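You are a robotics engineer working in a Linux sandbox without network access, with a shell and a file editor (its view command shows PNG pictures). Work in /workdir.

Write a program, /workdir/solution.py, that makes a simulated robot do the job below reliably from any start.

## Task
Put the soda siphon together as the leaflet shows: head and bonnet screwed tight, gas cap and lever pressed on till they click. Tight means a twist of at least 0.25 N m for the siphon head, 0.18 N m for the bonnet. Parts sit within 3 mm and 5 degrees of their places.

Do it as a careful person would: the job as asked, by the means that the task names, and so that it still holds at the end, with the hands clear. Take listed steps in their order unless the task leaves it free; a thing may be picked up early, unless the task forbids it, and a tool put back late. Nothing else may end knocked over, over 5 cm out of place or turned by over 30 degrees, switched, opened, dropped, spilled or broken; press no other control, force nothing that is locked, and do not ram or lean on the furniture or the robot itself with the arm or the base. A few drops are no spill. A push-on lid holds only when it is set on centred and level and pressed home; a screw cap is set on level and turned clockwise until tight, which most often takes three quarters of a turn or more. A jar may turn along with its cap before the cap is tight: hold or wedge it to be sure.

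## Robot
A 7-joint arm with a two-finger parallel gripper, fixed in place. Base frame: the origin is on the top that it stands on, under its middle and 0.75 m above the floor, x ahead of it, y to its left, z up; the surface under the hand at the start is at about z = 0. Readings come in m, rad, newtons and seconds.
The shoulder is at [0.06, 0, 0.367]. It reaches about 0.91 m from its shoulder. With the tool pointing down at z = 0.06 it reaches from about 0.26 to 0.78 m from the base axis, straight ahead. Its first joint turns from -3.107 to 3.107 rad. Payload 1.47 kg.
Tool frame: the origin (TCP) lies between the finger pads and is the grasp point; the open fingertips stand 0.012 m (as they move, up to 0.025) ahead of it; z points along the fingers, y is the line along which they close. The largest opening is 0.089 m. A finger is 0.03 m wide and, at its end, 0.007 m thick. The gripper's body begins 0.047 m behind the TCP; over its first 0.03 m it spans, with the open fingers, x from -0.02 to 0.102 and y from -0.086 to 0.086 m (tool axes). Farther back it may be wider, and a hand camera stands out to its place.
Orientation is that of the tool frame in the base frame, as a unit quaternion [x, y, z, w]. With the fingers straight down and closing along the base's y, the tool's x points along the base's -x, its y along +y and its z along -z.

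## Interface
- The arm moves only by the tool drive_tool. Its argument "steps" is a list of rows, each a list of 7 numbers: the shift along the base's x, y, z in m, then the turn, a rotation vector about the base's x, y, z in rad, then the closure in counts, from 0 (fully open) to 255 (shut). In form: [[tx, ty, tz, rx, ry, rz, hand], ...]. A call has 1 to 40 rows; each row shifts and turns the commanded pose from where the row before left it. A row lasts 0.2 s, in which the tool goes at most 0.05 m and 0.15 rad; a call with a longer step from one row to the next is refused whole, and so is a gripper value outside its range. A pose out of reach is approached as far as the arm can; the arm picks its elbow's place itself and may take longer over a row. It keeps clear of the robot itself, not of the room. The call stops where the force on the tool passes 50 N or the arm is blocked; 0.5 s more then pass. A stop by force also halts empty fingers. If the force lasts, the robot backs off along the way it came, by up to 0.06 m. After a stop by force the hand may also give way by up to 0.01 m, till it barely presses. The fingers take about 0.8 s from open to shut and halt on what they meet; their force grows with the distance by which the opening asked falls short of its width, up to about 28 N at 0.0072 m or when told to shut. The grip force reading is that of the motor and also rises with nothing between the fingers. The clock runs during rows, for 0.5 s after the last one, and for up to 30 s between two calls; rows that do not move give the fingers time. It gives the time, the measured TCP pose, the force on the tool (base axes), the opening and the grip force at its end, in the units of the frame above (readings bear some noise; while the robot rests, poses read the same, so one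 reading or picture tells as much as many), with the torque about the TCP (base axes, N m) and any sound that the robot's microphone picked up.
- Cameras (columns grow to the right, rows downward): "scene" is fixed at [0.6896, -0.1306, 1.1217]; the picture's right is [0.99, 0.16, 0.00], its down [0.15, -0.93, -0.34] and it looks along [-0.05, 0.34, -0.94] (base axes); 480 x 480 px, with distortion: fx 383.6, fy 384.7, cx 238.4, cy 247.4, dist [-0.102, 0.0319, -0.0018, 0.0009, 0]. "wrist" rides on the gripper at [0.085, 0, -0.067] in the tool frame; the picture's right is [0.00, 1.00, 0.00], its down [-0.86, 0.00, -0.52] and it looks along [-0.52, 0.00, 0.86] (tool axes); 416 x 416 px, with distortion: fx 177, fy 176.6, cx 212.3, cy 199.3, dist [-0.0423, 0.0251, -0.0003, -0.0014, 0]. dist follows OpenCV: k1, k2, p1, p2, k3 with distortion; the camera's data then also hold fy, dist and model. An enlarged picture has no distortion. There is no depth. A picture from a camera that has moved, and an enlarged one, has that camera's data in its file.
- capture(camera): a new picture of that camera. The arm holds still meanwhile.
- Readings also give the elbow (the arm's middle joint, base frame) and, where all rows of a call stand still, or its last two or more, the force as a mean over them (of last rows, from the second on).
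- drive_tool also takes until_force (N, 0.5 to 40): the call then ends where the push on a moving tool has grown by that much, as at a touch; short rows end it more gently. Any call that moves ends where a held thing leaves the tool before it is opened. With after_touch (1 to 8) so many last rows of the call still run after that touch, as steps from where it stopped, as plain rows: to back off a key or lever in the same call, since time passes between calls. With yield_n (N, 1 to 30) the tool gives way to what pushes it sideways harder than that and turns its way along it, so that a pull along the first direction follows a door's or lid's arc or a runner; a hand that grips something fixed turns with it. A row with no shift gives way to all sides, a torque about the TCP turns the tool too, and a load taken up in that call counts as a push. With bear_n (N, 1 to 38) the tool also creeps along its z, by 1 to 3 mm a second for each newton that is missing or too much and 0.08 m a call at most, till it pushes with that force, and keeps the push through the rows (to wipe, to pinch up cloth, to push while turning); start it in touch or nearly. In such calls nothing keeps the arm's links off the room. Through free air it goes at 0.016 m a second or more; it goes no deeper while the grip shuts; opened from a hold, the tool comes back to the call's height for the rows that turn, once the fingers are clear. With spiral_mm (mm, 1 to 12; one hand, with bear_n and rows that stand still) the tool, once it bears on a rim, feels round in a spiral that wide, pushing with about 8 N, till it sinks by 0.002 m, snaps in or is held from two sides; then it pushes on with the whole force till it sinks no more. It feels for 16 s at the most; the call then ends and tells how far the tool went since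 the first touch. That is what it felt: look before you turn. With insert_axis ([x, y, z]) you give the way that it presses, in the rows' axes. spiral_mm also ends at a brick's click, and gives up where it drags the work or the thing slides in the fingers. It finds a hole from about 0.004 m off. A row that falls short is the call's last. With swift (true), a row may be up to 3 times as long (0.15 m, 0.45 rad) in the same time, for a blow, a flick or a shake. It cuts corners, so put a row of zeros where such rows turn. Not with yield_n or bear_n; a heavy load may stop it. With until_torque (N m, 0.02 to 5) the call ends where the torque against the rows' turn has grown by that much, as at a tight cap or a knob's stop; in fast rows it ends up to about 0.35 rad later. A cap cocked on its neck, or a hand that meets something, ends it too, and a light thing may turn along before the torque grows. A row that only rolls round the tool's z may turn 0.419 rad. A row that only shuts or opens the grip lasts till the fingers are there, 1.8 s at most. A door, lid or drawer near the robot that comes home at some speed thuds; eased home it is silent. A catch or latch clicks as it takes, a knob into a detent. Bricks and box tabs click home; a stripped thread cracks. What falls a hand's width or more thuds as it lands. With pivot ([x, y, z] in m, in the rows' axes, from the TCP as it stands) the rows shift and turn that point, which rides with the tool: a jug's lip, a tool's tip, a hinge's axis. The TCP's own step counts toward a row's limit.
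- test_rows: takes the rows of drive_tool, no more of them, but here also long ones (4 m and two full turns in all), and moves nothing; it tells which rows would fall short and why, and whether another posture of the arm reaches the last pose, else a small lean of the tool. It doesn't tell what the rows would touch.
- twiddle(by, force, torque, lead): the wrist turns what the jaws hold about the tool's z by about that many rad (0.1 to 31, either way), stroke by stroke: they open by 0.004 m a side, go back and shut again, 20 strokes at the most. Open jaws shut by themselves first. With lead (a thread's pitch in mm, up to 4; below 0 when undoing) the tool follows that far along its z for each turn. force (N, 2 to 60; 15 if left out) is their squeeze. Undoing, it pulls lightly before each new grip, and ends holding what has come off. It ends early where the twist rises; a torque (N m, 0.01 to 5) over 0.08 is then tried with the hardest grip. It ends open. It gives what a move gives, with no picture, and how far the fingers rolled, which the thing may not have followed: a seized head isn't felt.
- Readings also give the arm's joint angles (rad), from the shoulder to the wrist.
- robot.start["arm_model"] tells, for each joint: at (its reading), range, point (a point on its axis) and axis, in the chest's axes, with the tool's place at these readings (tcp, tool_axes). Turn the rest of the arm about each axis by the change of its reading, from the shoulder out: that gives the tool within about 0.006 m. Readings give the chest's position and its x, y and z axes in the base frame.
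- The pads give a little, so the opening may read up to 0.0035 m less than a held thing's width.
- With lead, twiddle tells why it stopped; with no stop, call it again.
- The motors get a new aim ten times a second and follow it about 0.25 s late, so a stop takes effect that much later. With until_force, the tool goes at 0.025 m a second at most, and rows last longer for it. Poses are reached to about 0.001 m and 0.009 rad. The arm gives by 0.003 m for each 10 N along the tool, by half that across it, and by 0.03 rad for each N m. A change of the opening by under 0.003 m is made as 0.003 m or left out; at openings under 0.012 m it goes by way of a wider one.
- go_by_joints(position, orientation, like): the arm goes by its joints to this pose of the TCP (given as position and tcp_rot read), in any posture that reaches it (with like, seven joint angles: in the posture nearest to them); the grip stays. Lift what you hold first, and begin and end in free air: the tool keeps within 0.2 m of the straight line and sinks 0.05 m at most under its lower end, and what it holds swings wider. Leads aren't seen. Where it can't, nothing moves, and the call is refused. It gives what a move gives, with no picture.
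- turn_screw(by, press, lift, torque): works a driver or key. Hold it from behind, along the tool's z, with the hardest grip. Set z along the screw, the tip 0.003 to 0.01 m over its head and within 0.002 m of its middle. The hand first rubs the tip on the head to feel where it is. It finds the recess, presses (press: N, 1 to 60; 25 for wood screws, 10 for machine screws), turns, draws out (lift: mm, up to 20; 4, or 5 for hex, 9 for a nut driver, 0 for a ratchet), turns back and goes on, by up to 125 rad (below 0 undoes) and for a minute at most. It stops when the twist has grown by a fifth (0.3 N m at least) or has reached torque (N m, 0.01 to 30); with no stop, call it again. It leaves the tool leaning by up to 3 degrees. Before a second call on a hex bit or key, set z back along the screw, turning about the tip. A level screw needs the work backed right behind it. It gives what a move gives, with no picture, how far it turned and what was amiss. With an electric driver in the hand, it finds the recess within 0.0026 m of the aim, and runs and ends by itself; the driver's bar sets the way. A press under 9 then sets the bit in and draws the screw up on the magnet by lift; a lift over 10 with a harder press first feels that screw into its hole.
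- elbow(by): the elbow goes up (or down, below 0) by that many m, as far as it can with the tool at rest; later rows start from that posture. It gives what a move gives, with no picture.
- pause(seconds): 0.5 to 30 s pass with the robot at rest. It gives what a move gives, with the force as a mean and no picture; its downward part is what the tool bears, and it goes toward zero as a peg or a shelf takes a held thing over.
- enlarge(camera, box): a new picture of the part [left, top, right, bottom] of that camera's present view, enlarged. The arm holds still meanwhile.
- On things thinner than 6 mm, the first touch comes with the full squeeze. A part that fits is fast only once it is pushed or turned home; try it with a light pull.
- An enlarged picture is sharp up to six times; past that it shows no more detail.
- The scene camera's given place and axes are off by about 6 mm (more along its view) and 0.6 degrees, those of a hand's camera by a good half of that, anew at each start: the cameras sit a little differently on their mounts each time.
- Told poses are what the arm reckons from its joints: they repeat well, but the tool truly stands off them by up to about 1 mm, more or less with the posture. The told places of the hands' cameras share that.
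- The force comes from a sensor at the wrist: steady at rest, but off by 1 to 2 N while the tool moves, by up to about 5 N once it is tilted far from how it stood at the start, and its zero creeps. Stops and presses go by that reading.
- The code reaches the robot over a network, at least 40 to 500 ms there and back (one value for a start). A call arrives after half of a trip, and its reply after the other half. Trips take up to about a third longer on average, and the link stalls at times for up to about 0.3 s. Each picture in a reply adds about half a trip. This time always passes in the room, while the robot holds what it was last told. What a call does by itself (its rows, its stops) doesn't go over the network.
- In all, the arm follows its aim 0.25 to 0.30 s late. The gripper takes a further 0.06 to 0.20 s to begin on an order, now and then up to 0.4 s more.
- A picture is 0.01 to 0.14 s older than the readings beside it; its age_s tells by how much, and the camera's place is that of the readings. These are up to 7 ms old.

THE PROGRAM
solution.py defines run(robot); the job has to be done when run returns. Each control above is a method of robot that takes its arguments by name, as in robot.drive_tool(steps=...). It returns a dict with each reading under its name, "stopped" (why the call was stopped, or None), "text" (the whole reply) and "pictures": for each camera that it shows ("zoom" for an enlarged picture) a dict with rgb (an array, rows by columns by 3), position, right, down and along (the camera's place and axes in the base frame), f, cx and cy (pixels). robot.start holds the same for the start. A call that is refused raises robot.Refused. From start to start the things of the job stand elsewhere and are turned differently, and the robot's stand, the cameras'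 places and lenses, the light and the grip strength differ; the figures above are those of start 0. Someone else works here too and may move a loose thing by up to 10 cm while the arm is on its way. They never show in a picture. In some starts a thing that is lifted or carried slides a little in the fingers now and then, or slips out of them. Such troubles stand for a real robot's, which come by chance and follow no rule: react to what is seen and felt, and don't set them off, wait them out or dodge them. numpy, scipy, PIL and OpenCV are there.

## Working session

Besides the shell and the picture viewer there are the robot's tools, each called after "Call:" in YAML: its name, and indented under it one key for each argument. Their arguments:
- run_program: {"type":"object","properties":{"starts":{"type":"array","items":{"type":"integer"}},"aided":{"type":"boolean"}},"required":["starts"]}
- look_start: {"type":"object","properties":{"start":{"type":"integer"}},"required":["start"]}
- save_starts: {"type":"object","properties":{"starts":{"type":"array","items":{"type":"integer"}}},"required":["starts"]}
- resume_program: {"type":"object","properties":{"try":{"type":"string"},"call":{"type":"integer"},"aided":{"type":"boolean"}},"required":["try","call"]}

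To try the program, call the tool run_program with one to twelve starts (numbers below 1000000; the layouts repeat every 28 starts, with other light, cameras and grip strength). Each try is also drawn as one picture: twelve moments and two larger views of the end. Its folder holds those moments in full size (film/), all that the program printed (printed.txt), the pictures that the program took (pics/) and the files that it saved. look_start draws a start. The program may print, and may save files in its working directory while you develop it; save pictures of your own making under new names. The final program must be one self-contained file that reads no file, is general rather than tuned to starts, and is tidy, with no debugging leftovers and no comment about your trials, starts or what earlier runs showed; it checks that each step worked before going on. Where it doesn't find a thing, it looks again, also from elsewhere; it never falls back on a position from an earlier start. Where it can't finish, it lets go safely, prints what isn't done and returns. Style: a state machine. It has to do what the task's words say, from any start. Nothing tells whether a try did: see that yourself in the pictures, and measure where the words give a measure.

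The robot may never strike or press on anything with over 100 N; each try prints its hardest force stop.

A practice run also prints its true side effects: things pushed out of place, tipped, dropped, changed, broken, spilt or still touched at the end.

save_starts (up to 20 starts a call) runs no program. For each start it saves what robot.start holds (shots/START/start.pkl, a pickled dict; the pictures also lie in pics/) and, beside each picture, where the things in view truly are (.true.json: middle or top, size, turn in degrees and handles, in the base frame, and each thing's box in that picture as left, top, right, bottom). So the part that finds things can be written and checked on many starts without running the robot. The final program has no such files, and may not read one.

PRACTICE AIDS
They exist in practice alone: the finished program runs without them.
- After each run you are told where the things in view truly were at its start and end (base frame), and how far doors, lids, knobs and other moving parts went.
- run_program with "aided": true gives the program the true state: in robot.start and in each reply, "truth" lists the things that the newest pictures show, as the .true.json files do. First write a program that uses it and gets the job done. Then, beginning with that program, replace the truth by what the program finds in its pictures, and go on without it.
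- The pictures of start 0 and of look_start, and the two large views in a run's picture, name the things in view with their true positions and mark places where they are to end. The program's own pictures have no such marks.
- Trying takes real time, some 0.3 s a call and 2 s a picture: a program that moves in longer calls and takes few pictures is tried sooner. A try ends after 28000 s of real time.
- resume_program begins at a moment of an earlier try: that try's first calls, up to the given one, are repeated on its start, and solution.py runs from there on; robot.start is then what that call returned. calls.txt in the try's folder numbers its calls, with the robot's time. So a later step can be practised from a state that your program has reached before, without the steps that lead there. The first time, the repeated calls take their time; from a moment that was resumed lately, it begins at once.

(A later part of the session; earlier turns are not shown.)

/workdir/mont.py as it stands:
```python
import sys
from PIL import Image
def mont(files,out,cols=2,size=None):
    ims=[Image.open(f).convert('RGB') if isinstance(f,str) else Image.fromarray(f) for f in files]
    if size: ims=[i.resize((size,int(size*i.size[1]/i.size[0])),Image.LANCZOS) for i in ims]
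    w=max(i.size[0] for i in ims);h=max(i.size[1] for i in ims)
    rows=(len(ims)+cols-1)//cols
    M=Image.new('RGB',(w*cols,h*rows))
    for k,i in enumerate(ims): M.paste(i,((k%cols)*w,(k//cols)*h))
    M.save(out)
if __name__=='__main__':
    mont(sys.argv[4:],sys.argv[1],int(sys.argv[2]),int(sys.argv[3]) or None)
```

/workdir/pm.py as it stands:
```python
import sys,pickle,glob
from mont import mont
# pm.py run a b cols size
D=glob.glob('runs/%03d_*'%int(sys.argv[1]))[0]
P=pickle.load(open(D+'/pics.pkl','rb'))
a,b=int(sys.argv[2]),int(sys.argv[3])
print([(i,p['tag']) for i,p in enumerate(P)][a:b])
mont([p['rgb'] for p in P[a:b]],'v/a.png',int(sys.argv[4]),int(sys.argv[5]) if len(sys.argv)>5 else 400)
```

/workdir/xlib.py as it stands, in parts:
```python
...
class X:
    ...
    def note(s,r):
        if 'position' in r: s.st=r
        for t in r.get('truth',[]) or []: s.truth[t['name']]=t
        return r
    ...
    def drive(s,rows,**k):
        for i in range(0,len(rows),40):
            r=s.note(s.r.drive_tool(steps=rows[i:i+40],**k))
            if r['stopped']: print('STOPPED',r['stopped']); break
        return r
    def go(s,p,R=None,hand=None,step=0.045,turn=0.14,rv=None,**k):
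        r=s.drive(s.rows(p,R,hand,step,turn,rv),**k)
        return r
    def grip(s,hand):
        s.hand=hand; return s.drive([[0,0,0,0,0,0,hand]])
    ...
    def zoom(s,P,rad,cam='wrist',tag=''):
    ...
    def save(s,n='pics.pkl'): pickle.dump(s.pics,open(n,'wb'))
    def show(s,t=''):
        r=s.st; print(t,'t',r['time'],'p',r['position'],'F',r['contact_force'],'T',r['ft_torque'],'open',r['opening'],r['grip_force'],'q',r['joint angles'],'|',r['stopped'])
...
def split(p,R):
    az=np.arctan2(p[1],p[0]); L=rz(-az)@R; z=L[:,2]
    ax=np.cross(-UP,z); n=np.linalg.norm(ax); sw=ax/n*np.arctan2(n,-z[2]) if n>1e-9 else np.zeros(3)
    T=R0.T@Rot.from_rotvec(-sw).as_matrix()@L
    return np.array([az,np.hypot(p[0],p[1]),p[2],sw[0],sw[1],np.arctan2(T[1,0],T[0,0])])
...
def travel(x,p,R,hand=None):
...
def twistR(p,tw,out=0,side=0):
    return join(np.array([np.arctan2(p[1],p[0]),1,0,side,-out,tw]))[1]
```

View /workdir/v/b.png

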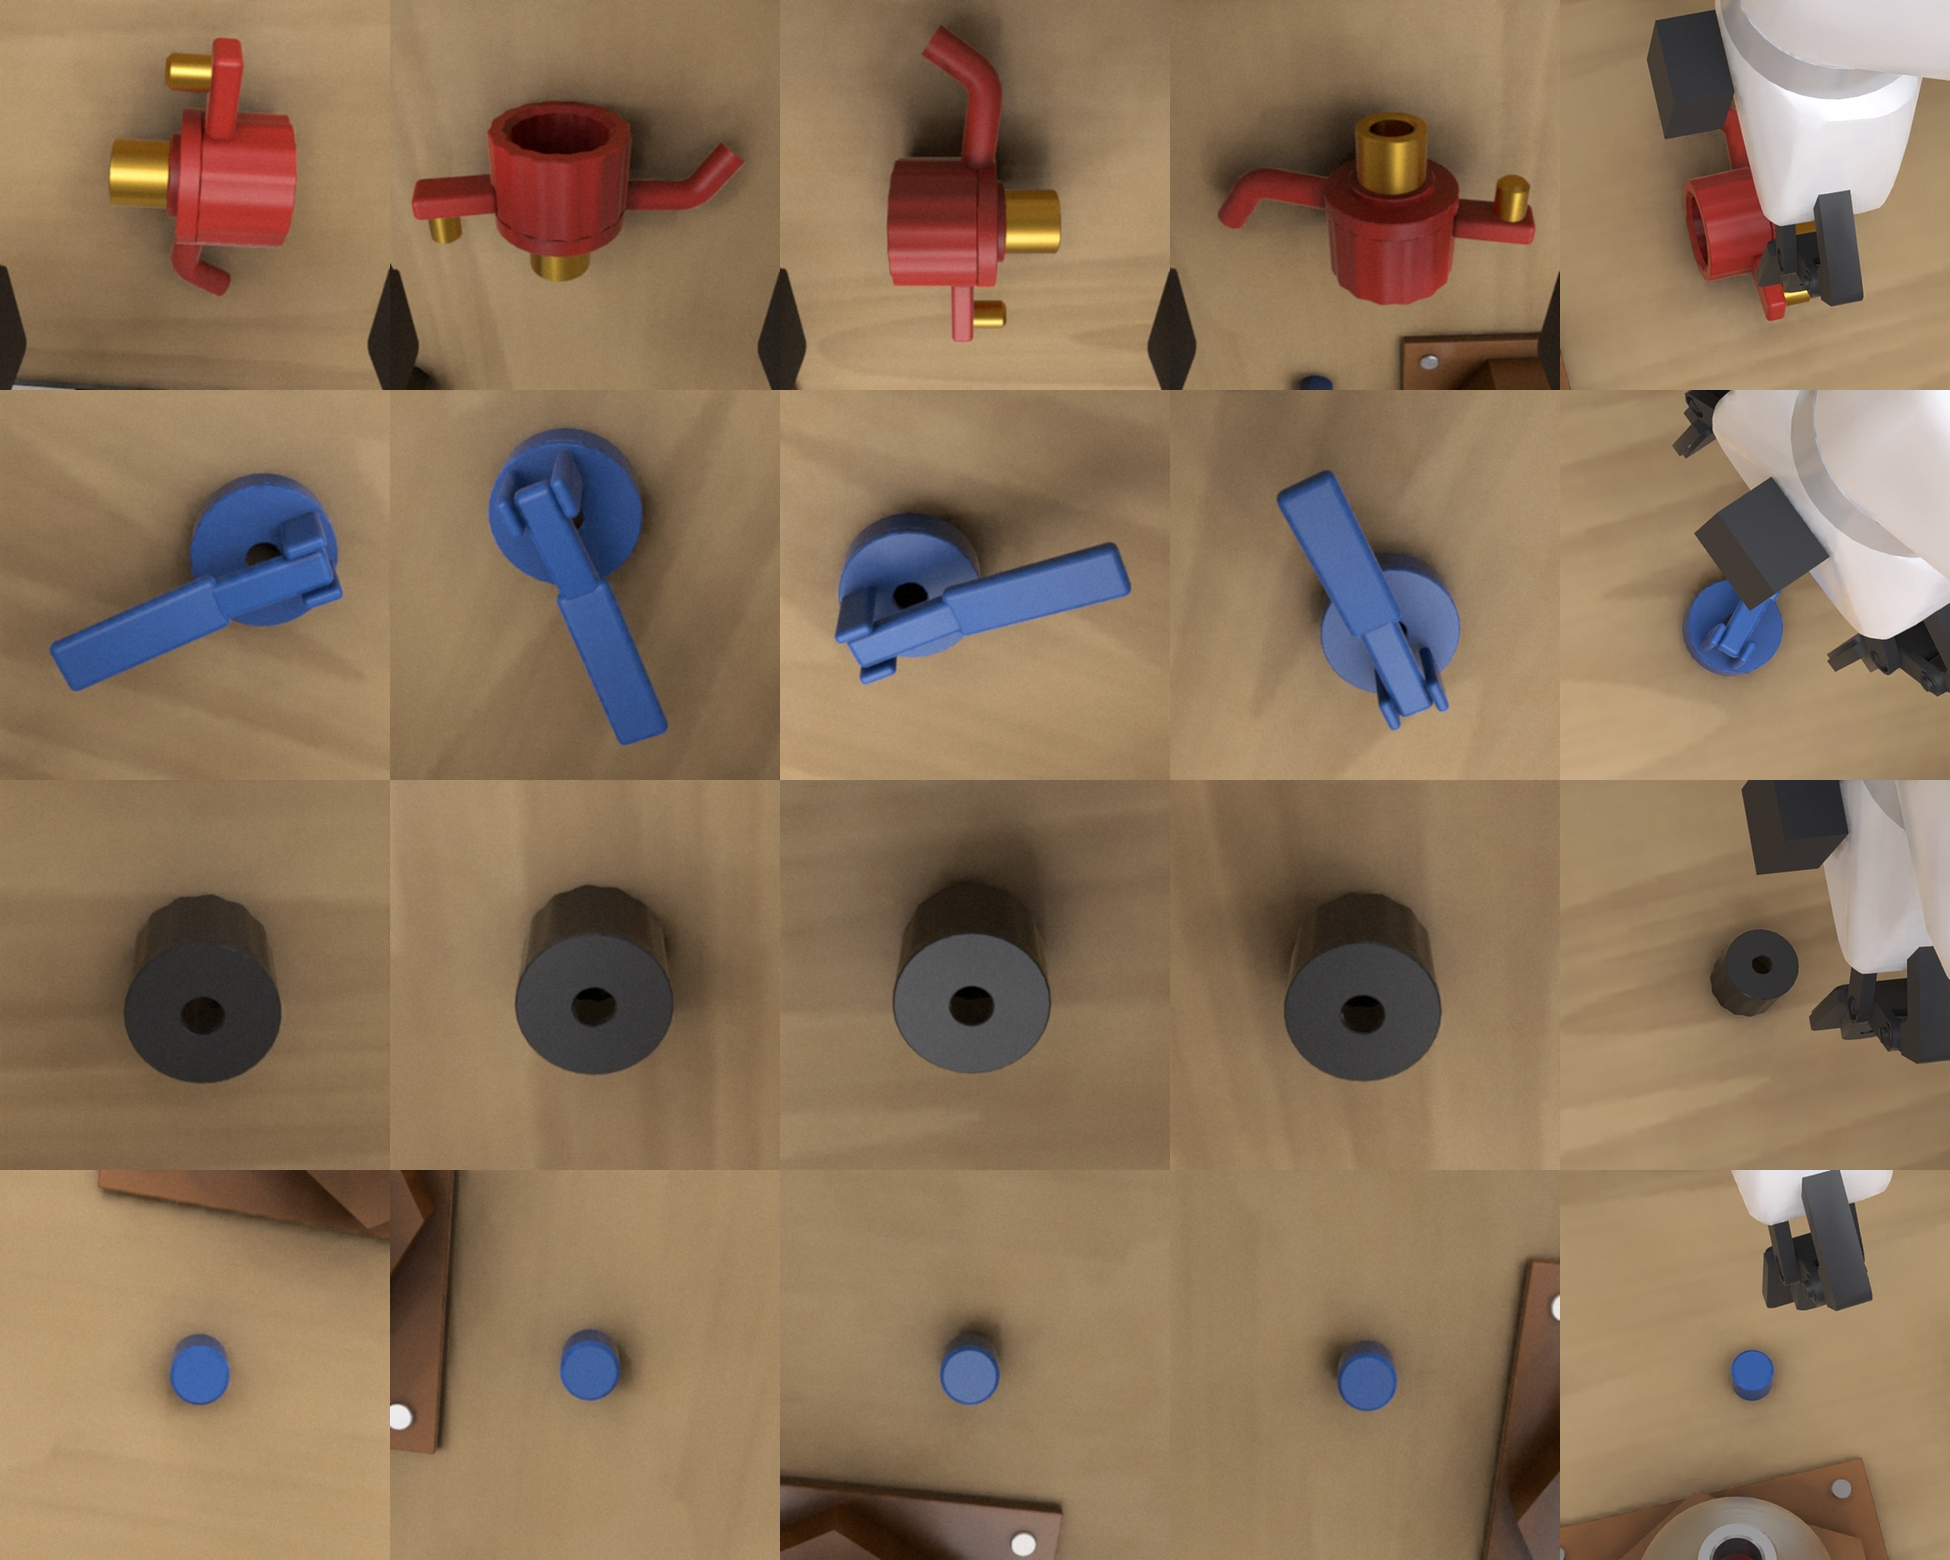

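View /workdir/v/a.png

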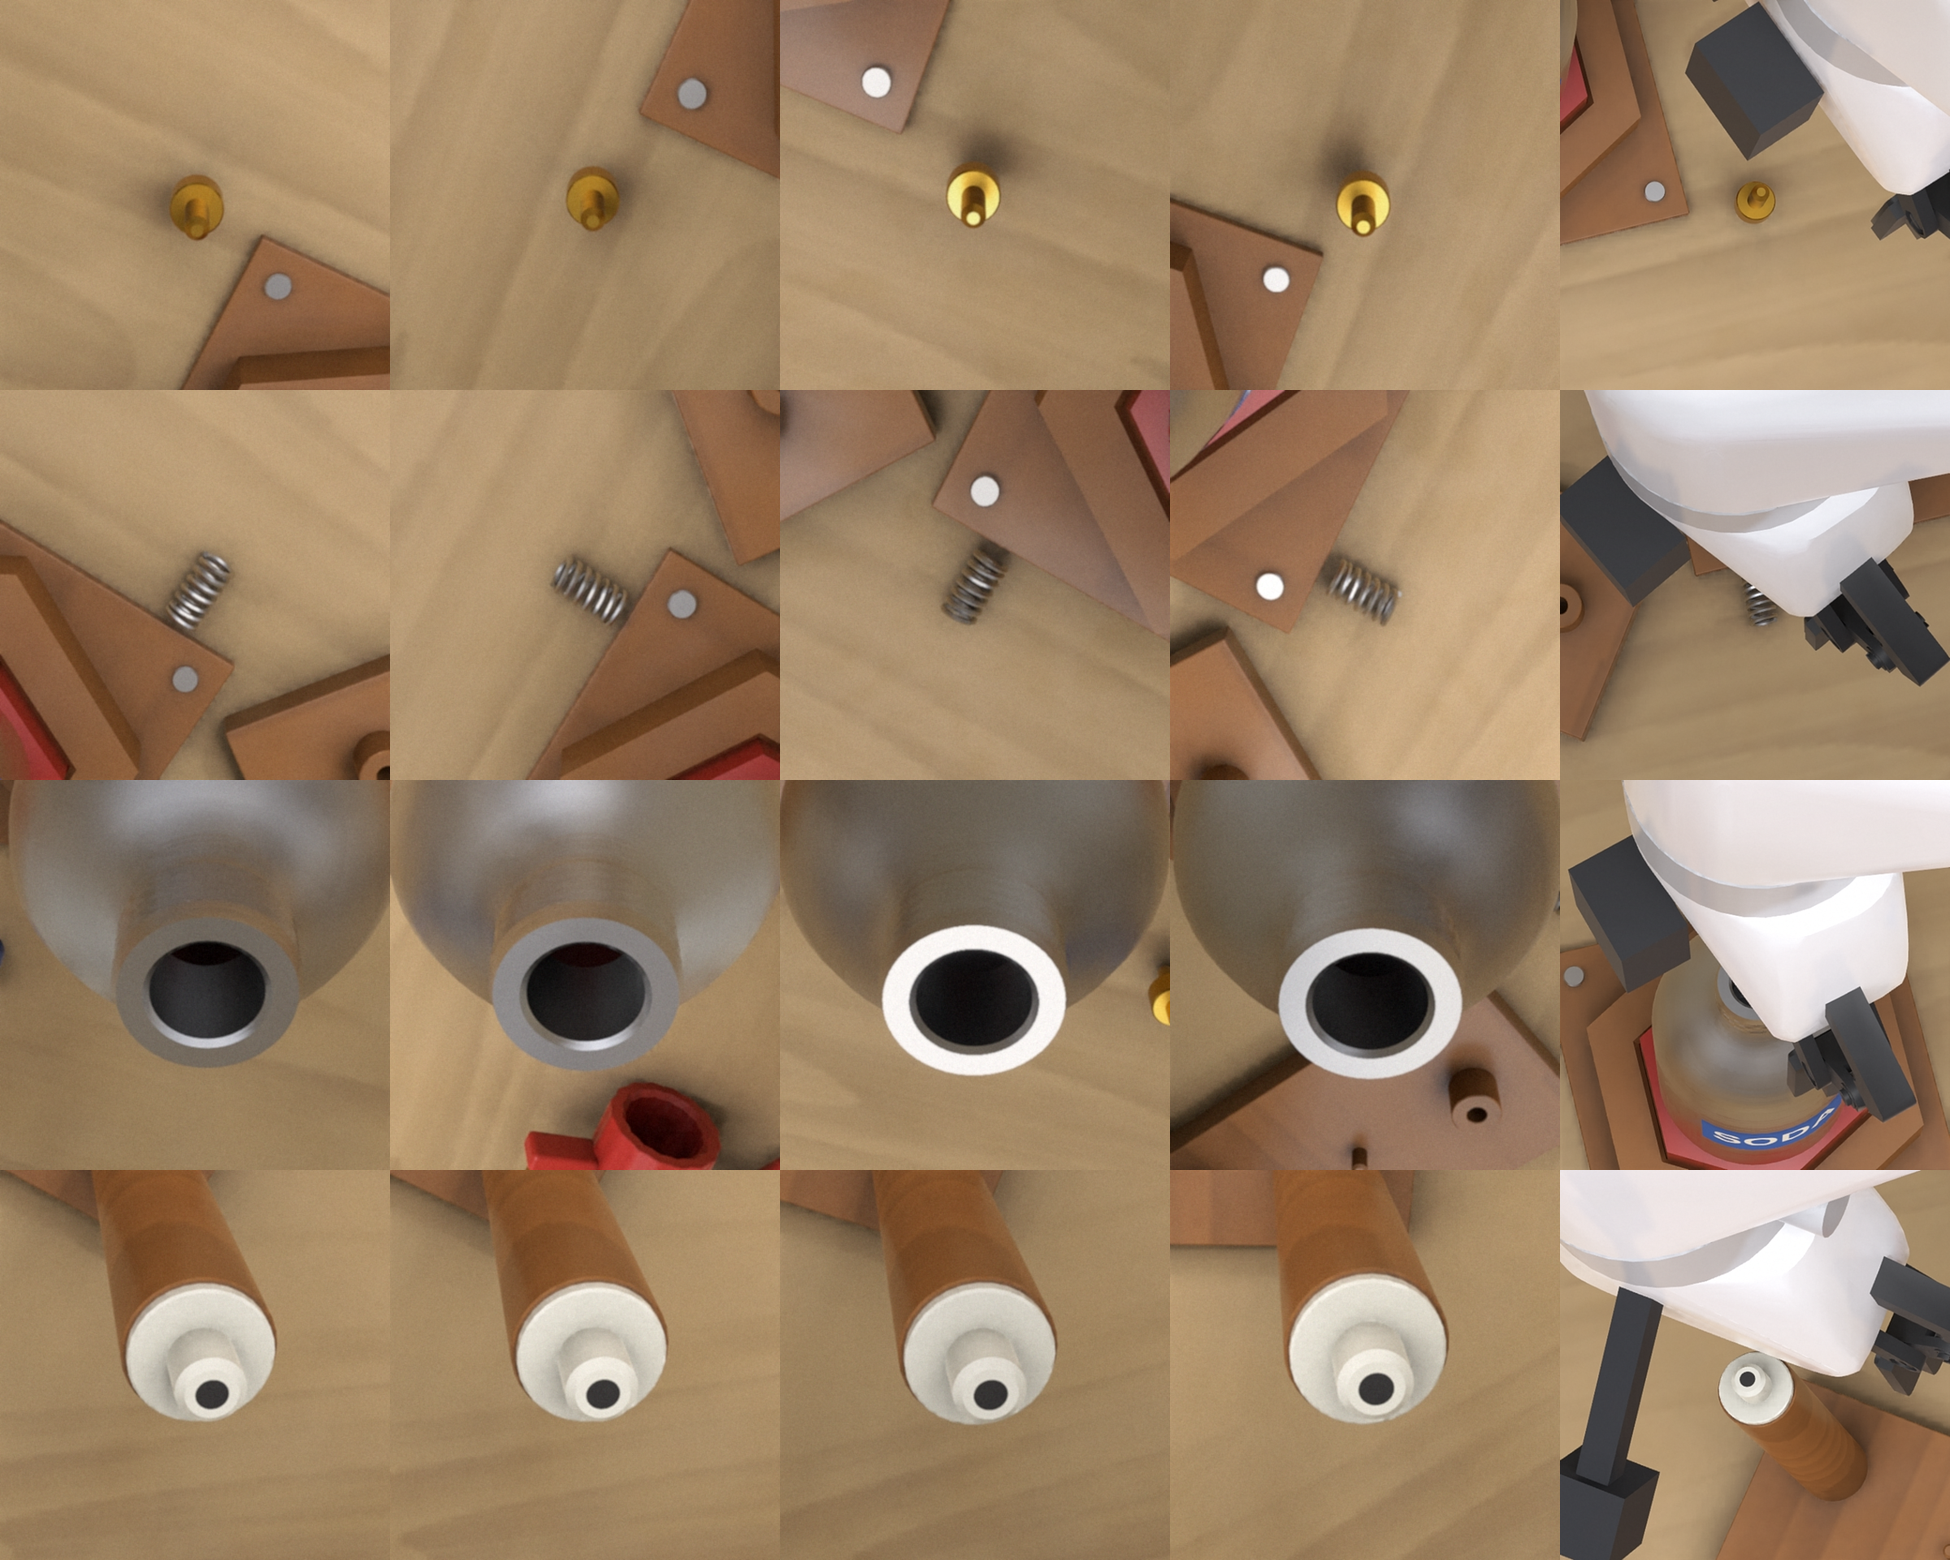

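```bash
cd /workdir; cat runs/004_start11/printed.txt | sed -e 's/F \[.*q \[/q [/' | head -20; python3 -c "
import pickle
for s in (11,1,9,14):
    d=pickle.load(open(f'shots/{s}/start.pkl','rb')); print(d['joint angles'], d['position'],d['arm_model']['range'][0]); c=d['pictures']['wrist']; print(c['position']-d['position'],c['along'],c['f'],c['cx'],c['cy'],c['dist'])
"
```

```text
siphon head t 5.9 p [0.473, -0.0012, 0.0798] q [1.962, -0.803, -2.044, 2.349, -1.18, 0.768, -1.593] | None
siphon head t 10.0 p [0.4729, -0.0029, 0.0799] q [2.117, -0.627, -2.215, 2.37, -0.979, 0.604, -0.106] | None
siphon head t 14.0 p [0.4727, -0.0017, 0.08] q [2.4, -0.466, -2.485, 2.409, -0.703, 0.45, 1.314] | None
siphon head t 18.0 p [0.4728, -0.0015, 0.0801] q [2.599, -0.405, -2.669, 2.429, -0.492, 0.389, 2.763] | None
soda lever t 30.8 p [0.2827, 0.1136, 0.1304] q [2.803, 0.417, -2.117, 2.971, 0.754, 0.534, -2.817] | None
soda lever t 34.8 p [0.2826, 0.1134, 0.13] q [2.7, 0.497, -1.976, 2.958, 0.895, 0.592, -1.311] | None
soda lever t 38.8 p [0.2827, 0.1135, 0.13] q [2.688, 0.506, -1.965, 2.957, 0.909, 0.602, 0.279] | None
soda lever t 42.8 p [0.2827, 0.113, 0.1299] q [2.683, 0.515, -1.957, 2.957, 0.93, 0.607, 1.857] | None
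bonnet t 54.6 p [0.313, -0.0273, 0.1306] q [2.531, 0.3, -2.508, 2.99, 0.426, 0.435, -2.704] | None
bonnet t 58.6 p [0.3128, -0.0285, 0.1304] q [2.267, 0.372, -2.185, 2.969, 0.682, 0.494, -1.285] | None
bonnet t 62.7 p [0.3132, -0.0283, 0.1303] q [2.042, 0.539, -1.899, 2.937, 0.969, 0.632, 0.126] | None
bonnet t 66.5 p [0.3126, -0.0281, 0.1301] q [1.922, 0.796, -1.742, 2.908, 1.196, 0.859, 1.567] | None
gas cap t 78.8 p [0.5847, 0.0676, 0.2394] q [2.241, -0.653, -1.925, 1.899, -0.696, 1.094, -1.915] | None
gas cap t 82.7 p [0.5866, 0.0677, 0.2395] q [2.429, -0.473, -2.192, 1.906, -0.457, 0.998, -0.473] | None
gas cap t 86.8 p [0.5862, 0.068, 0.2403] q [2.609, -0.38, -2.412, 1.918, -0.307, 0.955, 1.021] | None
gas cap t 90.8 p [0.5856, 0.0679, 0.24] q [2.646, -0.367, -2.457, 1.923, -0.281, 0.948, 2.606] | None
valve pin t 102.6 p [0.4, 0.1669, 0.2402] q [2.67, 0.29, -2.227, 2.492, 0.307, 0.852, -2.576] | None
valve pin t 106.6 p [0.4004, 0.1667, 0.2398] q [2.396, 0.45, -1.974, 2.477, 0.529, 0.922, -1.154] | None
valve pin t 110.6 p [0.4006, 0.167, 0.2401] q [2.257, 0.616, -1.871, 2.452, 0.709, 1.026, 0.311] | None
valve pin t 114.6 p [0.4001, 0.1668, 0.2399] q [2.264, 0.613, -1.874, 2.456, 0.705, 1.023, 1.913] | None
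[1.278, -1.004, -0.876, 2.363, -0.703, 1.567, -2.436] [0.3831, 0.0036, 0.3641] [-3.05433, 3.05433]
[-0.0866 -0.0004  0.0692] [ 0.517   0.0013 -0.856 ] 177.0 212.3 199.3 [-0.0423  0.0251 -0.0003 -0.0014  0.    ]
[1.222, -0.871, -0.848, 2.342, -0.614, 1.484, -2.489] [0.3909, 0.018, 0.369] [-3.05433, 3.05433]
[-0.0865  0.      0.0691] [ 0.5169 -0.0016 -0.8561] 177.0 212.3 199.3 [-0.0423  0.0251 -0.0003 -0.0014  0.    ]
[0.572, 0.061, 0.131, 2.04, -0.01, 1.038, -2.435] [0.4278, 0.3105, 0.3031] [-3.05433, 3.05433]
[-0.0869 -0.0003  0.069 ] [ 5.177e-01  8.000e-04 -8.556e-01] 177.0 212.3 199.3 [-0.0423  0.0251 -0.0003 -0.0014  0.    ]
[-1.258, -0.318, 0.087, 2.215, 0.03, 1.243, 1.957] [0.2137, -0.3516, 0.3779] [-3.05433, 3.05433]
[-0.0867 -0.0002  0.069 ] [ 5.191e-01  2.000e-04 -8.547e-01] 177.0 212.3 199.3 [-0.0423  0.0251 -0.0003 -0.0014  0.    ]
```

```bash
cd /workdir
cat >> xlib.py <<'E'
class Arm:
    def __init__(s,st):
        m=st['arm_model']; s.q0=np.array(m['at']); s.lim=np.array(m['range']); o=np.array(st['chest position'])
        s.pt=np.array(m['point'])+o; s.ax=np.array(m['axis']); s.ax/=np.linalg.norm(s.ax,axis=1)[:,None]
        s.tcp=np.array(m['tcp'])+o; s.Rt=Rot.from_matrix(np.array(m['tool_axes']).T).as_matrix()
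    def fk(s,q):
        Rs=Rot.from_rotvec(s.ax*(np.array(q)-s.q0)[:,None]).as_matrix()
        R=np.eye(3); t=np.zeros(3); P=[];A=[]
        for i in range(7):
            P.append(R@s.pt[i]+t); A.append(R@s.ax[i])
            t=R@(s.pt[i]-Rs[i]@s.pt[i])+t; R=R@Rs[i]
        return R@s.tcp+t,R@s.Rt,np.array(P),np.array(A)
    def ik(s,p,R,q=None):
        if q is None:
            c=split(p,R); q=np.array([c[0],0.2,0,1.6,0,1.0,c[5]])
        q=np.array(q,float); w=np.array([1,1,.15,1,1,1,1.])
        for it in range(60):
            pp,RR,P,A=s.fk(q)
            e=np.r_[p-pp,Rot.from_matrix(R@RR.T).as_rotvec()*.3]
            if np.linalg.norm(e)<1e-4: return q
            J=np.r_[np.cross(A,pp-P).T,A.T*.3]*w
            d=w*(J.T@np.linalg.solve(J@J.T+1e-4*np.eye(6),e))
            q=np.clip(q+d*min(1,.4/np.abs(d).max()),s.lim[:,0]+.02,s.lim[:,1]-.02)
        return None
def jgo(x,p,R):
    if not hasattr(x,'arm'): x.arm=Arm(x.r.start)
    q=x.arm.ik(np.array(p),R); assert q is not None,('no ik',p)
    r=x.note(x.r.go_by_joints(position=list(map(float,p)),orientation=list(map(float,Rot.from_matrix(R).as_quat())),like=list(map(float,q))))
    x.q=q
    return r
def err(x,p,R): return np.r_[(x.p-p)*1000,Rot.from_matrix(x.R@R.T).as_rotvec()*1000].round(1)
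E
cat > e3.py <<'E'
def run(robot):
    x=X(robot); t0=time.time()
    for p,tw in (([.527,.18,.3],0),([.527,.18,.3],2.5),([.527,.18,.3],-2.5),([.33,-.1,.2],0),([.7,0,.1],1),([.527,.18,.3],0)):
        p=np.array(p);R=twistR(p,tw); r=jgo(x,p,R); print(r['time'],round(time.time()-t0,1),x.q.round(2),r['joint angles'],err(x,p,R),(x.arm.fk(r['joint angles'])[0]-x.p)*1000)
    print(r['text'])
    for i in range(4):
        x.go(p,R); print('fix',err(x,p,R))
    for d in (.0003,.0003,.0003,.0003,-.0003,-.0003,-.0003,-.0003,.001,.001,-.001,-.001):
        x.drive([[d,0,0,0,0,0,0]]); print('dx',d,err(x,p,R))
    for d in (.0003,.0003,.0003,.0003,-.0003,-.0003,-.0003,-.0003,.001,.001,-.001,-.001):
        x.drive([[0,d,0,0,0,0,0]]); print('dy',d,err(x,p,R))
    for d in (-.02,-.01,-.003,-.003,-.003,.04):
        x.drive([[0,0,d,0,0,0,0]]); print('dz',d,err(x,p,R))
    x.drive([[0,0,0,0,0,-.4,0]]*5); print(err(x,p,R),x.st['joint angles'])
    x.drive([[0,0,0,0,0,.4,0]]*10); print(err(x,p,R),x.st['joint angles'])
    x.drive([[0,0,0,0,0,-.4,0]]*5); print(err(x,p,R),x.st['joint angles'])
E
cat xlib.py e3.py > solution.py
```

```text
(no output)
```

Call:
run_program:
  starts: [11]
  aided: true

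```text
start 11: the program ran to its end; ended at 70 s after 43 calls; force stops 0; side effects: none; picture: runs/005_start11/film.png
truly, at the start (base frame, m): riser tube middle [0.676, 0.332, 0.101], turned -170.0 degrees; neck seal middle [0.729, 0.429, 0.004], turned 33.0 degrees; valve spring middle [0.498, 0.281, 0.006], turned -137.0 degrees; valve pin middle [0.4, 0.167, 0.021], turned 2.0 degrees; siphon head middle [0.473, -0.002, 0.02], turned -46.0 degrees; bonnet middle [0.313, -0.028, 0.014], turned 164.0 degrees; gas cap middle [0.586, 0.068, 0.008], turned 29.0 degrees; soda lever middle [0.269, 0.108, 0.02], turned -180.0 degrees; siphon bottle middle [0.527, 0.18, 0.088], turned -135.0 degrees; leaflet middle [0.598, -0.202, 0.133], turned -139.0 degrees
truly, at the end (base frame, m): riser tube middle [0.676, 0.332, 0.101], turned -170.0 degrees; neck seal middle [0.729, 0.429, 0.004], turned 33.0 degrees; valve spring middle [0.498, 0.281, 0.006], turned -137.0 degrees; valve pin middle [0.4, 0.167, 0.021], turned 2.0 degrees; siphon head middle [0.473, -0.002, 0.02], turned -46.0 degrees; bonnet middle [0.313, -0.028, 0.014], turned 164.0 degrees; gas cap middle [0.586, 0.068, 0.008], turned 29.0 degrees; soda lever middle [0.269, 0.108, 0.02], turned -180.0 degrees; siphon bottle middle [0.527, 0.18, 0.088], turned -135.0 degrees; peg board middle [0.619, 0.337, 0.084], turned -170.0 degrees; leaflet middle [0.605, -0.205, 0.133], turned -141.0 degrees
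7, 0.709, -0.061] [ 0.1  0.1 -0.2  2.3  1.7 -4.8] [-0.4638  0.3997 -0.4421]
21.2 10.3 [-0.    0.86 -0.    1.44  0.    0.84  1.  ] [0.012, 0.86, -0.012, 1.442, 0.003, 0.833, 1.0] [ 0.4  0.5  0.4 -5.6 -6.1  1.1] [0.2536 0.2372 0.6472]
23.4 11.8 [ 0.37  0.13  0.    1.97 -0.    1.05  0.04] [0.339, 0.127, 0.03, 1.969, -0.003, 1.045, 0.038] [-0.1  0.4 -0.4  2.3 -1.6  2.5] [ 0.0075 -0.2151 -0.0191]
time: 23.4
position: [0.5269, 0.1804, 0.2996]
tcp_rot: [0.986, 0.165, 0.001, -0.001]
contact_force: [0.0, -0.1, -0.1]
ft_torque: [0.02, -0.01, 0.01]
opening: 0.0889
grip_force: 0.1
joint angles: [0.339, 0.127, 0.03, 1.969, -0.003, 1.045, 0.038]
elbow: [0.143, 0.0312, 0.6511]
chest position: [-0.0001, -0.0, 0.367]
chest axes: [[1.0, 0.0001, 0.0], [-0.0001, 1.0, 0.0], [0.0, 0.0, 1.0]]
fix [ 0.5 -0.5  0.6  2.   0.3  0.5]
fix [-0.2  0.4 -0.6  2.   0.3  0.5]
fix [-0.1  0.2  0.6 -3.6 -2.6  0.5]
fix [ 0.3 -0.6 -0.5 -4.6  3.3 -3.8]
dx 0.0003 [-0.2 -0.6 -0.3 -4.6  3.3 -3.8]
dx 0.0003 [ 0.7  0.  -0.5 -4.3  1.3 -1.8]
dx 0.0003 [ 0.6 -0.1 -0.5 -4.3  1.3 -3.8]
dx 0.0003 [ 0.6  0.  -0.5 -4.3  1.3 -3.8]
dx -0.0003 [ 0.6 -0.1 -0.5 -4.3  1.3 -3.8]
dx -0.0003 [ 0.6  0.  -0.5 -4.3  1.3 -3.8]
dx -0.0003 [ 0.6  0.  -0.5 -4.3  1.3 -3.8]
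dx -0.0003 [-0.3 -0.9 -0.4 -4.3  1.3 -3.8]
dx 0.001 [ 0.6  0.  -0.5 -4.3  1.3 -1.8]
dx 0.001 [ 2.  -0.5 -0.4 -4.3  1.3 -1.8]
dx -0.001 [ 0.2 -0.2 -0.8 -4.3  1.3 -1.8]
dx -0.001 [-0.4 -0.6 -0.8 -4.6  3.3 -3.8]
dy 0.0003 [-0.4 -0.6 -0.7 -4.6  3.3 -3.8]
dy 0.0003 [-0.4 -0.6 -0.8 -4.6  3.3 -3.8]
dy 0.0003 [ 0.1  0.9 -0.7 -4.3  1.3 -1.8]
dy 0.0003 [ 0.1  0.8 -0.7 -4.6  3.3 -3.8]
dy -0.0003 [ 0.1  0.8 -0.7 -4.6  3.3 -3.8]
dy -0.0003 [ 0.1  0.8 -0.7 -4.6  3.3 -3.8]
dy -0.0003 [-0.3 -1.  -0.9 -4.6  3.3 -3.8]
dy -0.0003 [-0.3 -0.9 -0.7 -4.6  3.3 -3.8]
dy 0.001 [ 0.   1.   0.2 -4.3  1.3 -1.8]
dy 0.001 [-0.7  1.6 -0.1 -4.3  1.3 -1.8]
dy -0.001 [ 0.   0.4  0.  -4.6  3.3 -3.8]
dy -0.001 [-0.4 -0.9 -0.1 -4.6  3.3 -3.8]
dz -0.02 [  0.2  -0.7 -20.3  -4.6   3.3  -3.8]
dz -0.01 [  0.1  -0.7 -30.   -4.6   3.3  -3.8]
dz -0.003 [  0.   -0.6 -33.4  -4.6   3.3  -3.8]
dz -0.003 [ -0.2  -0.8 -36.2  -4.6   3.3  -3.8]
dz -0.003 [  0.1  -0.6 -39.2  -4.6   3.3  -3.8]
dz 0.04 [-0.4 -0.8  0.4 -4.3  1.3 -3.8]
[   -0.1    -0.5     0.2    -1.6     9.4 -2007.5] [0.426, 0.127, -0.065, 1.967, 0.017, 1.051, 2.032]
[  -0.6    0.     1.    -9.8    0.8 1997.9] [0.199, 0.124, 0.18, 1.972, -0.031, 1.044, -1.936]
[  0.1  -0.2   0.9  -1.3   7.9 -11.7] [0.293, 0.131, 0.075, 1.958, -0.009, 1.058, 0.054]
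```

```bash
cd /workdir; D=$(ls -d runs/* | tail -1); head -24 $D/printed.txt
```

```text
3.7 1.8 [ 0.37  0.13  0.    1.97 -0.    1.05  0.04] [0.379, 0.126, -0.012, 1.97, 0.002, 1.045, 0.037] [-0.4  0.  -0.6  0.   0.   2.5] [ 0.1509 -0.2067  0.2481]
7.7 3.5 [ 0.37  0.13  0.    1.97 -0.    1.05  2.54] [0.361, 0.124, 0.005, 1.97, 0.002, 1.045, 2.534] [-0.2 -0.6  0.2  1.8  0.9  1.3] [0.3869 0.0692 0.4455]
14.4 6.6 [ 0.37  0.13  0.    1.97 -0.    1.05 -2.46] [0.3, 0.126, 0.07, 1.97, -0.009, 1.044, -2.459] [-0.1 -0.4 -0.3  2.  -0.3  3.2] [0.2695 0.1542 0.1652]
18.4 8.7 [-0.35 -0.41 -0.    2.85 -0.    0.71 -0.06] [-0.361, -0.412, 0.007, 2.847, 0.007, 0.709, -0.061] [ 0.1  0.1 -0.2  2.3  1.7 -4.8] [-0.4638  0.3997 -0.4421]
21.2 10.3 [-0.    0.86 -0.    1.44  0.    0.84  1.  ] [0.012, 0.86, -0.012, 1.442, 0.003, 0.833, 1.0] [ 0.4  0.5  0.4 -5.6 -6.1  1.1] [0.2536 0.2372 0.6472]
23.4 11.8 [ 0.37  0.13  0.    1.97 -0.    1.05  0.04] [0.339, 0.127, 0.03, 1.969, -0.003, 1.045, 0.038] [-0.1  0.4 -0.4  2.3 -1.6  2.5] [ 0.0075 -0.2151 -0.0191]
time: 23.4
position: [0.5269, 0.1804, 0.2996]
tcp_rot: [0.986, 0.165, 0.001, -0.001]
contact_force: [0.0, -0.1, -0.1]
ft_torque: [0.02, -0.01, 0.01]
opening: 0.0889
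grip_force: 0.1
joint angles: [0.339, 0.127, 0.03, 1.969, -0.003, 1.045, 0.038]
elbow: [0.143, 0.0312, 0.6511]
chest position: [-0.0001, -0.0, 0.367]
chest axes: [[1.0, 0.0001, 0.0], [-0.0001, 1.0, 0.0], [0.0, 0.0, 1.0]]
fix [ 0.5 -0.5  0.6  2.   0.3  0.5]
fix [-0.2  0.4 -0.6  2.   0.3  0.5]
fix [-0.1  0.2  0.6 -3.6 -2.6  0.5]
fix [ 0.3 -0.6 -0.5 -4.6  3.3 -3.8]
dx 0.0003 [-0.2 -0.6 -0.3 -4.6  3.3 -3.8]
dx 0.0003 [ 0.7  0.  -0.5 -4.3  1.3 -1.8]
dx 0.0003 [ 0.6 -0.1 -0.5 -4.3  1.3 -3.8]
```

```bash
cd /workdir
cat >> xlib.py <<'E'
def cnt(w): return float(np.clip(255*(1-w/0.0888),0,255))
def fine(x,p,R,tol=.00035,n=6):
    p=np.array(p)
    for i in range(n):
        e=p-x.p
        if np.linalg.norm(e[:2])<tol and abs(e[2])<.0008: break
        x.drive([[*map(float,e*.7),0,0,0,x.hand]])
def both(x,P,rad,tag):
    x.zoom(P,rad,tag=tag); x.zoom(P,rad,cam='scene',tag=tag+' S')
def snd(r): return [l for l in r['text'].split('\n') if not l.split(':')[0] in ('time','position','tcp_rot','contact_force','ft_torque','opening','grip_force','joint angles','elbow',"joints allow a turn about the tool's z of",'chest position','chest axes')]
def touch(x,d,f=3,**k):
    r=x.go(x.p+[0,0,-d],step=.002,until_force=f,**k); x.show('touch'); print('   ',snd(r)); return r
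def tr(x,*names):
    for n in names:
        t=x.truth[n]; print('  T',n,t['centre'],t['yaw'],t['tilt'],t['foot_top_z'],{k:v for k,v in t.items() if k not in('name','centre','yaw','tilt','size','foot_top_z')})
E
cat > e4.py <<'E'
def run(robot):
    x=X(robot)
    p=np.array([.42,.02,.15]);R=twistR(p,0); jgo(x,p,R)
    for w in (.0888,.07,.05,.03,.02,.01,0):
        x.go([.42,.02,.032],R,hand=cnt(w)); x.grip(cnt(w))
        r=x.go(x.p+[0,0,-.025],step=.001,until_force=3); print(w,x.st['opening'],x.p[2],x.st['contact_force'],r['stopped'])
    x.go([.42,.02,.3],R,hand=cnt(.04))
    P=np.array([.256,.459,.184]); R=twistR(P,0.5); jgo(x,P+[0,0,.1],R)
    x.go(P+[0,0,.03]); fine(x,P+[0,0,.03],R); both(x,P,.03,'riser')
    x.go(P+[0,0,.013]); x.grip(255); x.show('grip'); both(x,P,.03,'riser held')
    x.go(P+[0,0,.2],step=.02); x.show('up'); both(x,x.p-[0,0,.1],.11,'riser up'); tr(x,'riser tube')
    both(x,x.p-[0,0,.03],.03,'riser up');both(x,x.p-[0,0,.17],.03,'riser up')
    B=np.array([.45,.295,.171]); x.go([*B[:2],x.p[2]],step=.03); fine(x,[*B[:2],x.p[2]],R); both(x,B,.03,'over')
    x.go(B+[0,0,.05],step=.01,until_force=4); x.show('in'); touch(x,.04); both(x,B,.03,'in')
    x.grip(cnt(.04)); x.go(x.p+[0,0,.05]); both(x,B,.03,'done'); tr(x,'riser tube','siphon bottle')
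    x.go([*x.p[:2],.28])
    P=np.array([.499,.179,.004]); R=twistR(P,0); jgo(x,[*P[:2],.28],R); x.go(P+[0,0,.06],R,hand=cnt(.045)); fine(x,P+[0,0,.06],R); both(x,P,.03,'seal')
    x.save()
E
cat xlib.py e4.py > solution.py
```

```text
(no output)
```

Call:
run_program:
  starts: [3]
  aided: true

```text
start 3: the program ran to its end; ended at 96 s after 67 calls; force stops 0; side effects: none; picture: runs/006_start3/film.png
truly, at the start (base frame, m): riser tube middle [0.256, 0.459, 0.101], turned -6.0 degrees; neck seal middle [0.499, 0.179, 0.004], turned 87.0 degrees; valve spring middle [0.456, 0.197, 0.011], turned 117.0 degrees; valve pin middle [0.335, 0.212, 0.021], turned -62.0 degrees; siphon head middle [0.643, 0.377, 0.02], turned 133.0 degrees; bonnet middle [0.589, 0.176, 0.014], turned 131.0 degrees; gas cap middle [0.57, 0.231, 0.008], turned 82.0 degrees; soda lever middle [0.735, 0.252, 0.02], turned 65.0 degrees; siphon bottle middle [0.45, 0.295, 0.088], turned 0.0 degrees; peg board middle [0.309, 0.439, 0.084], turned -6.0 degrees
truly, at the end (base frame, m): riser tube middle [0.45, 0.296, 0.104], turned -6.0 degrees; neck seal middle [0.477, 0.125, 0.004], turned 94.0 degrees; valve spring middle [0.456, 0.197, 0.011], turned 117.0 degrees; valve pin middle [0.335, 0.212, 0.021], turned -62.0 degrees; bonnet middle [0.589, 0.176, 0.014], turned 131.0 degrees; gas cap middle [0.57, 0.231, 0.008], turned 82.0 degrees; soda lever middle [0.735, 0.252, 0.02], turned 65.0 degrees; siphon bottle middle [0.45, 0.295, 0.088], turned 0.0 degrees; peg board middle [0.309, 0.438, 0.084], turned -5.0 degrees
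row's line, as far along as the tool got
0.03 0.03 0.0252 [0.1, -0.2, -0.1] stopped in row 9: the force on the tool changed by as much as was asked; the commanded pose now lies on the row's line, as far along as the tool got
STOPPED stopped in row 9: the force on the tool changed by as much as was asked; the commanded pose now lies on the row's line, as far along as the tool got
0.02 0.02 0.0256 [-0.5, 0.0, 1.0] stopped in row 9: the force on the tool changed by as much as was asked; the commanded pose now lies on the row's line, as far along as the tool got
STOPPED stopped in row 9: the force on the tool changed by as much as was asked; the commanded pose now lies on the row's line, as far along as the tool got
0.01 0.01 0.0252 [0.3, -0.1, -0.2] stopped in row 9: the force on the tool changed by as much as was asked; the commanded pose now lies on the row's line, as far along as the tool got
STOPPED stopped in row 9: the force on the tool changed by as much as was asked; the commanded pose now lies on the row's line, as far along as the tool got
0 0.0 0.0243 [0.1, -0.1, -0.3] stopped in row 9: the force on the tool changed by as much as was asked; the commanded pose now lies on the row's line, as far along as the tool got
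grip t 59.1 p [0.2561, 0.4583, 0.1967] F [0.1, 0.1, -0.3] T [0.0, 0.02, 0.01] open 0.012 28.1 q [1.105, 0.271, 0.065, 2.1, -0.024, 0.773, 0.621] | None
up t 62.6 p [0.2558, 0.4591, 0.3837] F [0.5, 0.0, -0.4] T [0.0, 0.07, 0.01] open 0.012 27.8 q [1.077, 0.073, 0.094, 1.791, -0.007, 1.281, 0.609] | None
  T riser tube [0.256, 0.459, 0.289] -7.0 0 [0.206, 0.372] {}
in t 76.7 p [0.4496, 0.2947, 0.2208] F [0.0, -0.1, -0.3] T [0.01, -0.01, 0.0] open 0.012 28.0 q [0.846, 0.202, -0.204, 2.119, 0.054, 0.827, 0.047] | None
STOPPED stopped in row 14: the force on the tool changed by as much as was asked; the commanded pose now lies on the row's line, as far along as the tool got
touch t 80.2 p [0.4496, 0.2953, 0.1994] F [0.1, -0.3, 0.2] T [0.01, 0.02, 0.0] open 0.012 28.3 q [0.84, 0.243, -0.195, 2.138, 0.065, 0.77, 0.04] | stopped in row 14: the force on the tool changed by as much as was asked; the commanded pose now lies on the row's line, as far along as the tool got
    ["stopped in row 14: the force on the tool changed by as much as was asked; the commanded pose now lies on the row's line, as far along as the tool got"]
  T riser tube [0.45, 0.296, 0.104] -6.0 0 [0.021, 0.187] {}
  T siphon bottle [0.45, 0.295, 0.088] 0.0 0 [0.005, 0.171] {}
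```

```bash
cd /workdir; D=$(ls -d runs/* | tail -1); head -3 $D/printed.txt; tail -1 $D/calls.txt; python3 pm.py 6 0 18 6 300
```

```text
STOPPED stopped in row 22: the force on the tool changed by as much as was asked; the commanded pose now lies on the row's line, as far along as the tool got
0.0888 0.0888 0.0126 [-0.3, -0.1, 0.6] stopped in row 22: the force on the tool changed by as much as was asked; the commanded pose now lies on the row's line, as far along as the tool got
STOPPED stopped in row 15: the force on the tool changed by as much as was asked; the commanded pose now lies on the row's line, as far along as the tool got
67 95.8 s enlarge
[(0, 'riser'), (1, 'riser S'), (2, 'riser held'), (3, 'riser held S'), (4, 'riser up'), (5, 'riser up S'), (6, 'riser up'), (7, 'riser up S'), (8, 'riser up'), (9, 'riser up S'), (10, 'over'), (11, 'over S'), (12, 'in'), (13, 'in S'), (14, 'done'), (15, 'done S'), (16, 'seal'), (17, 'seal S')]
```

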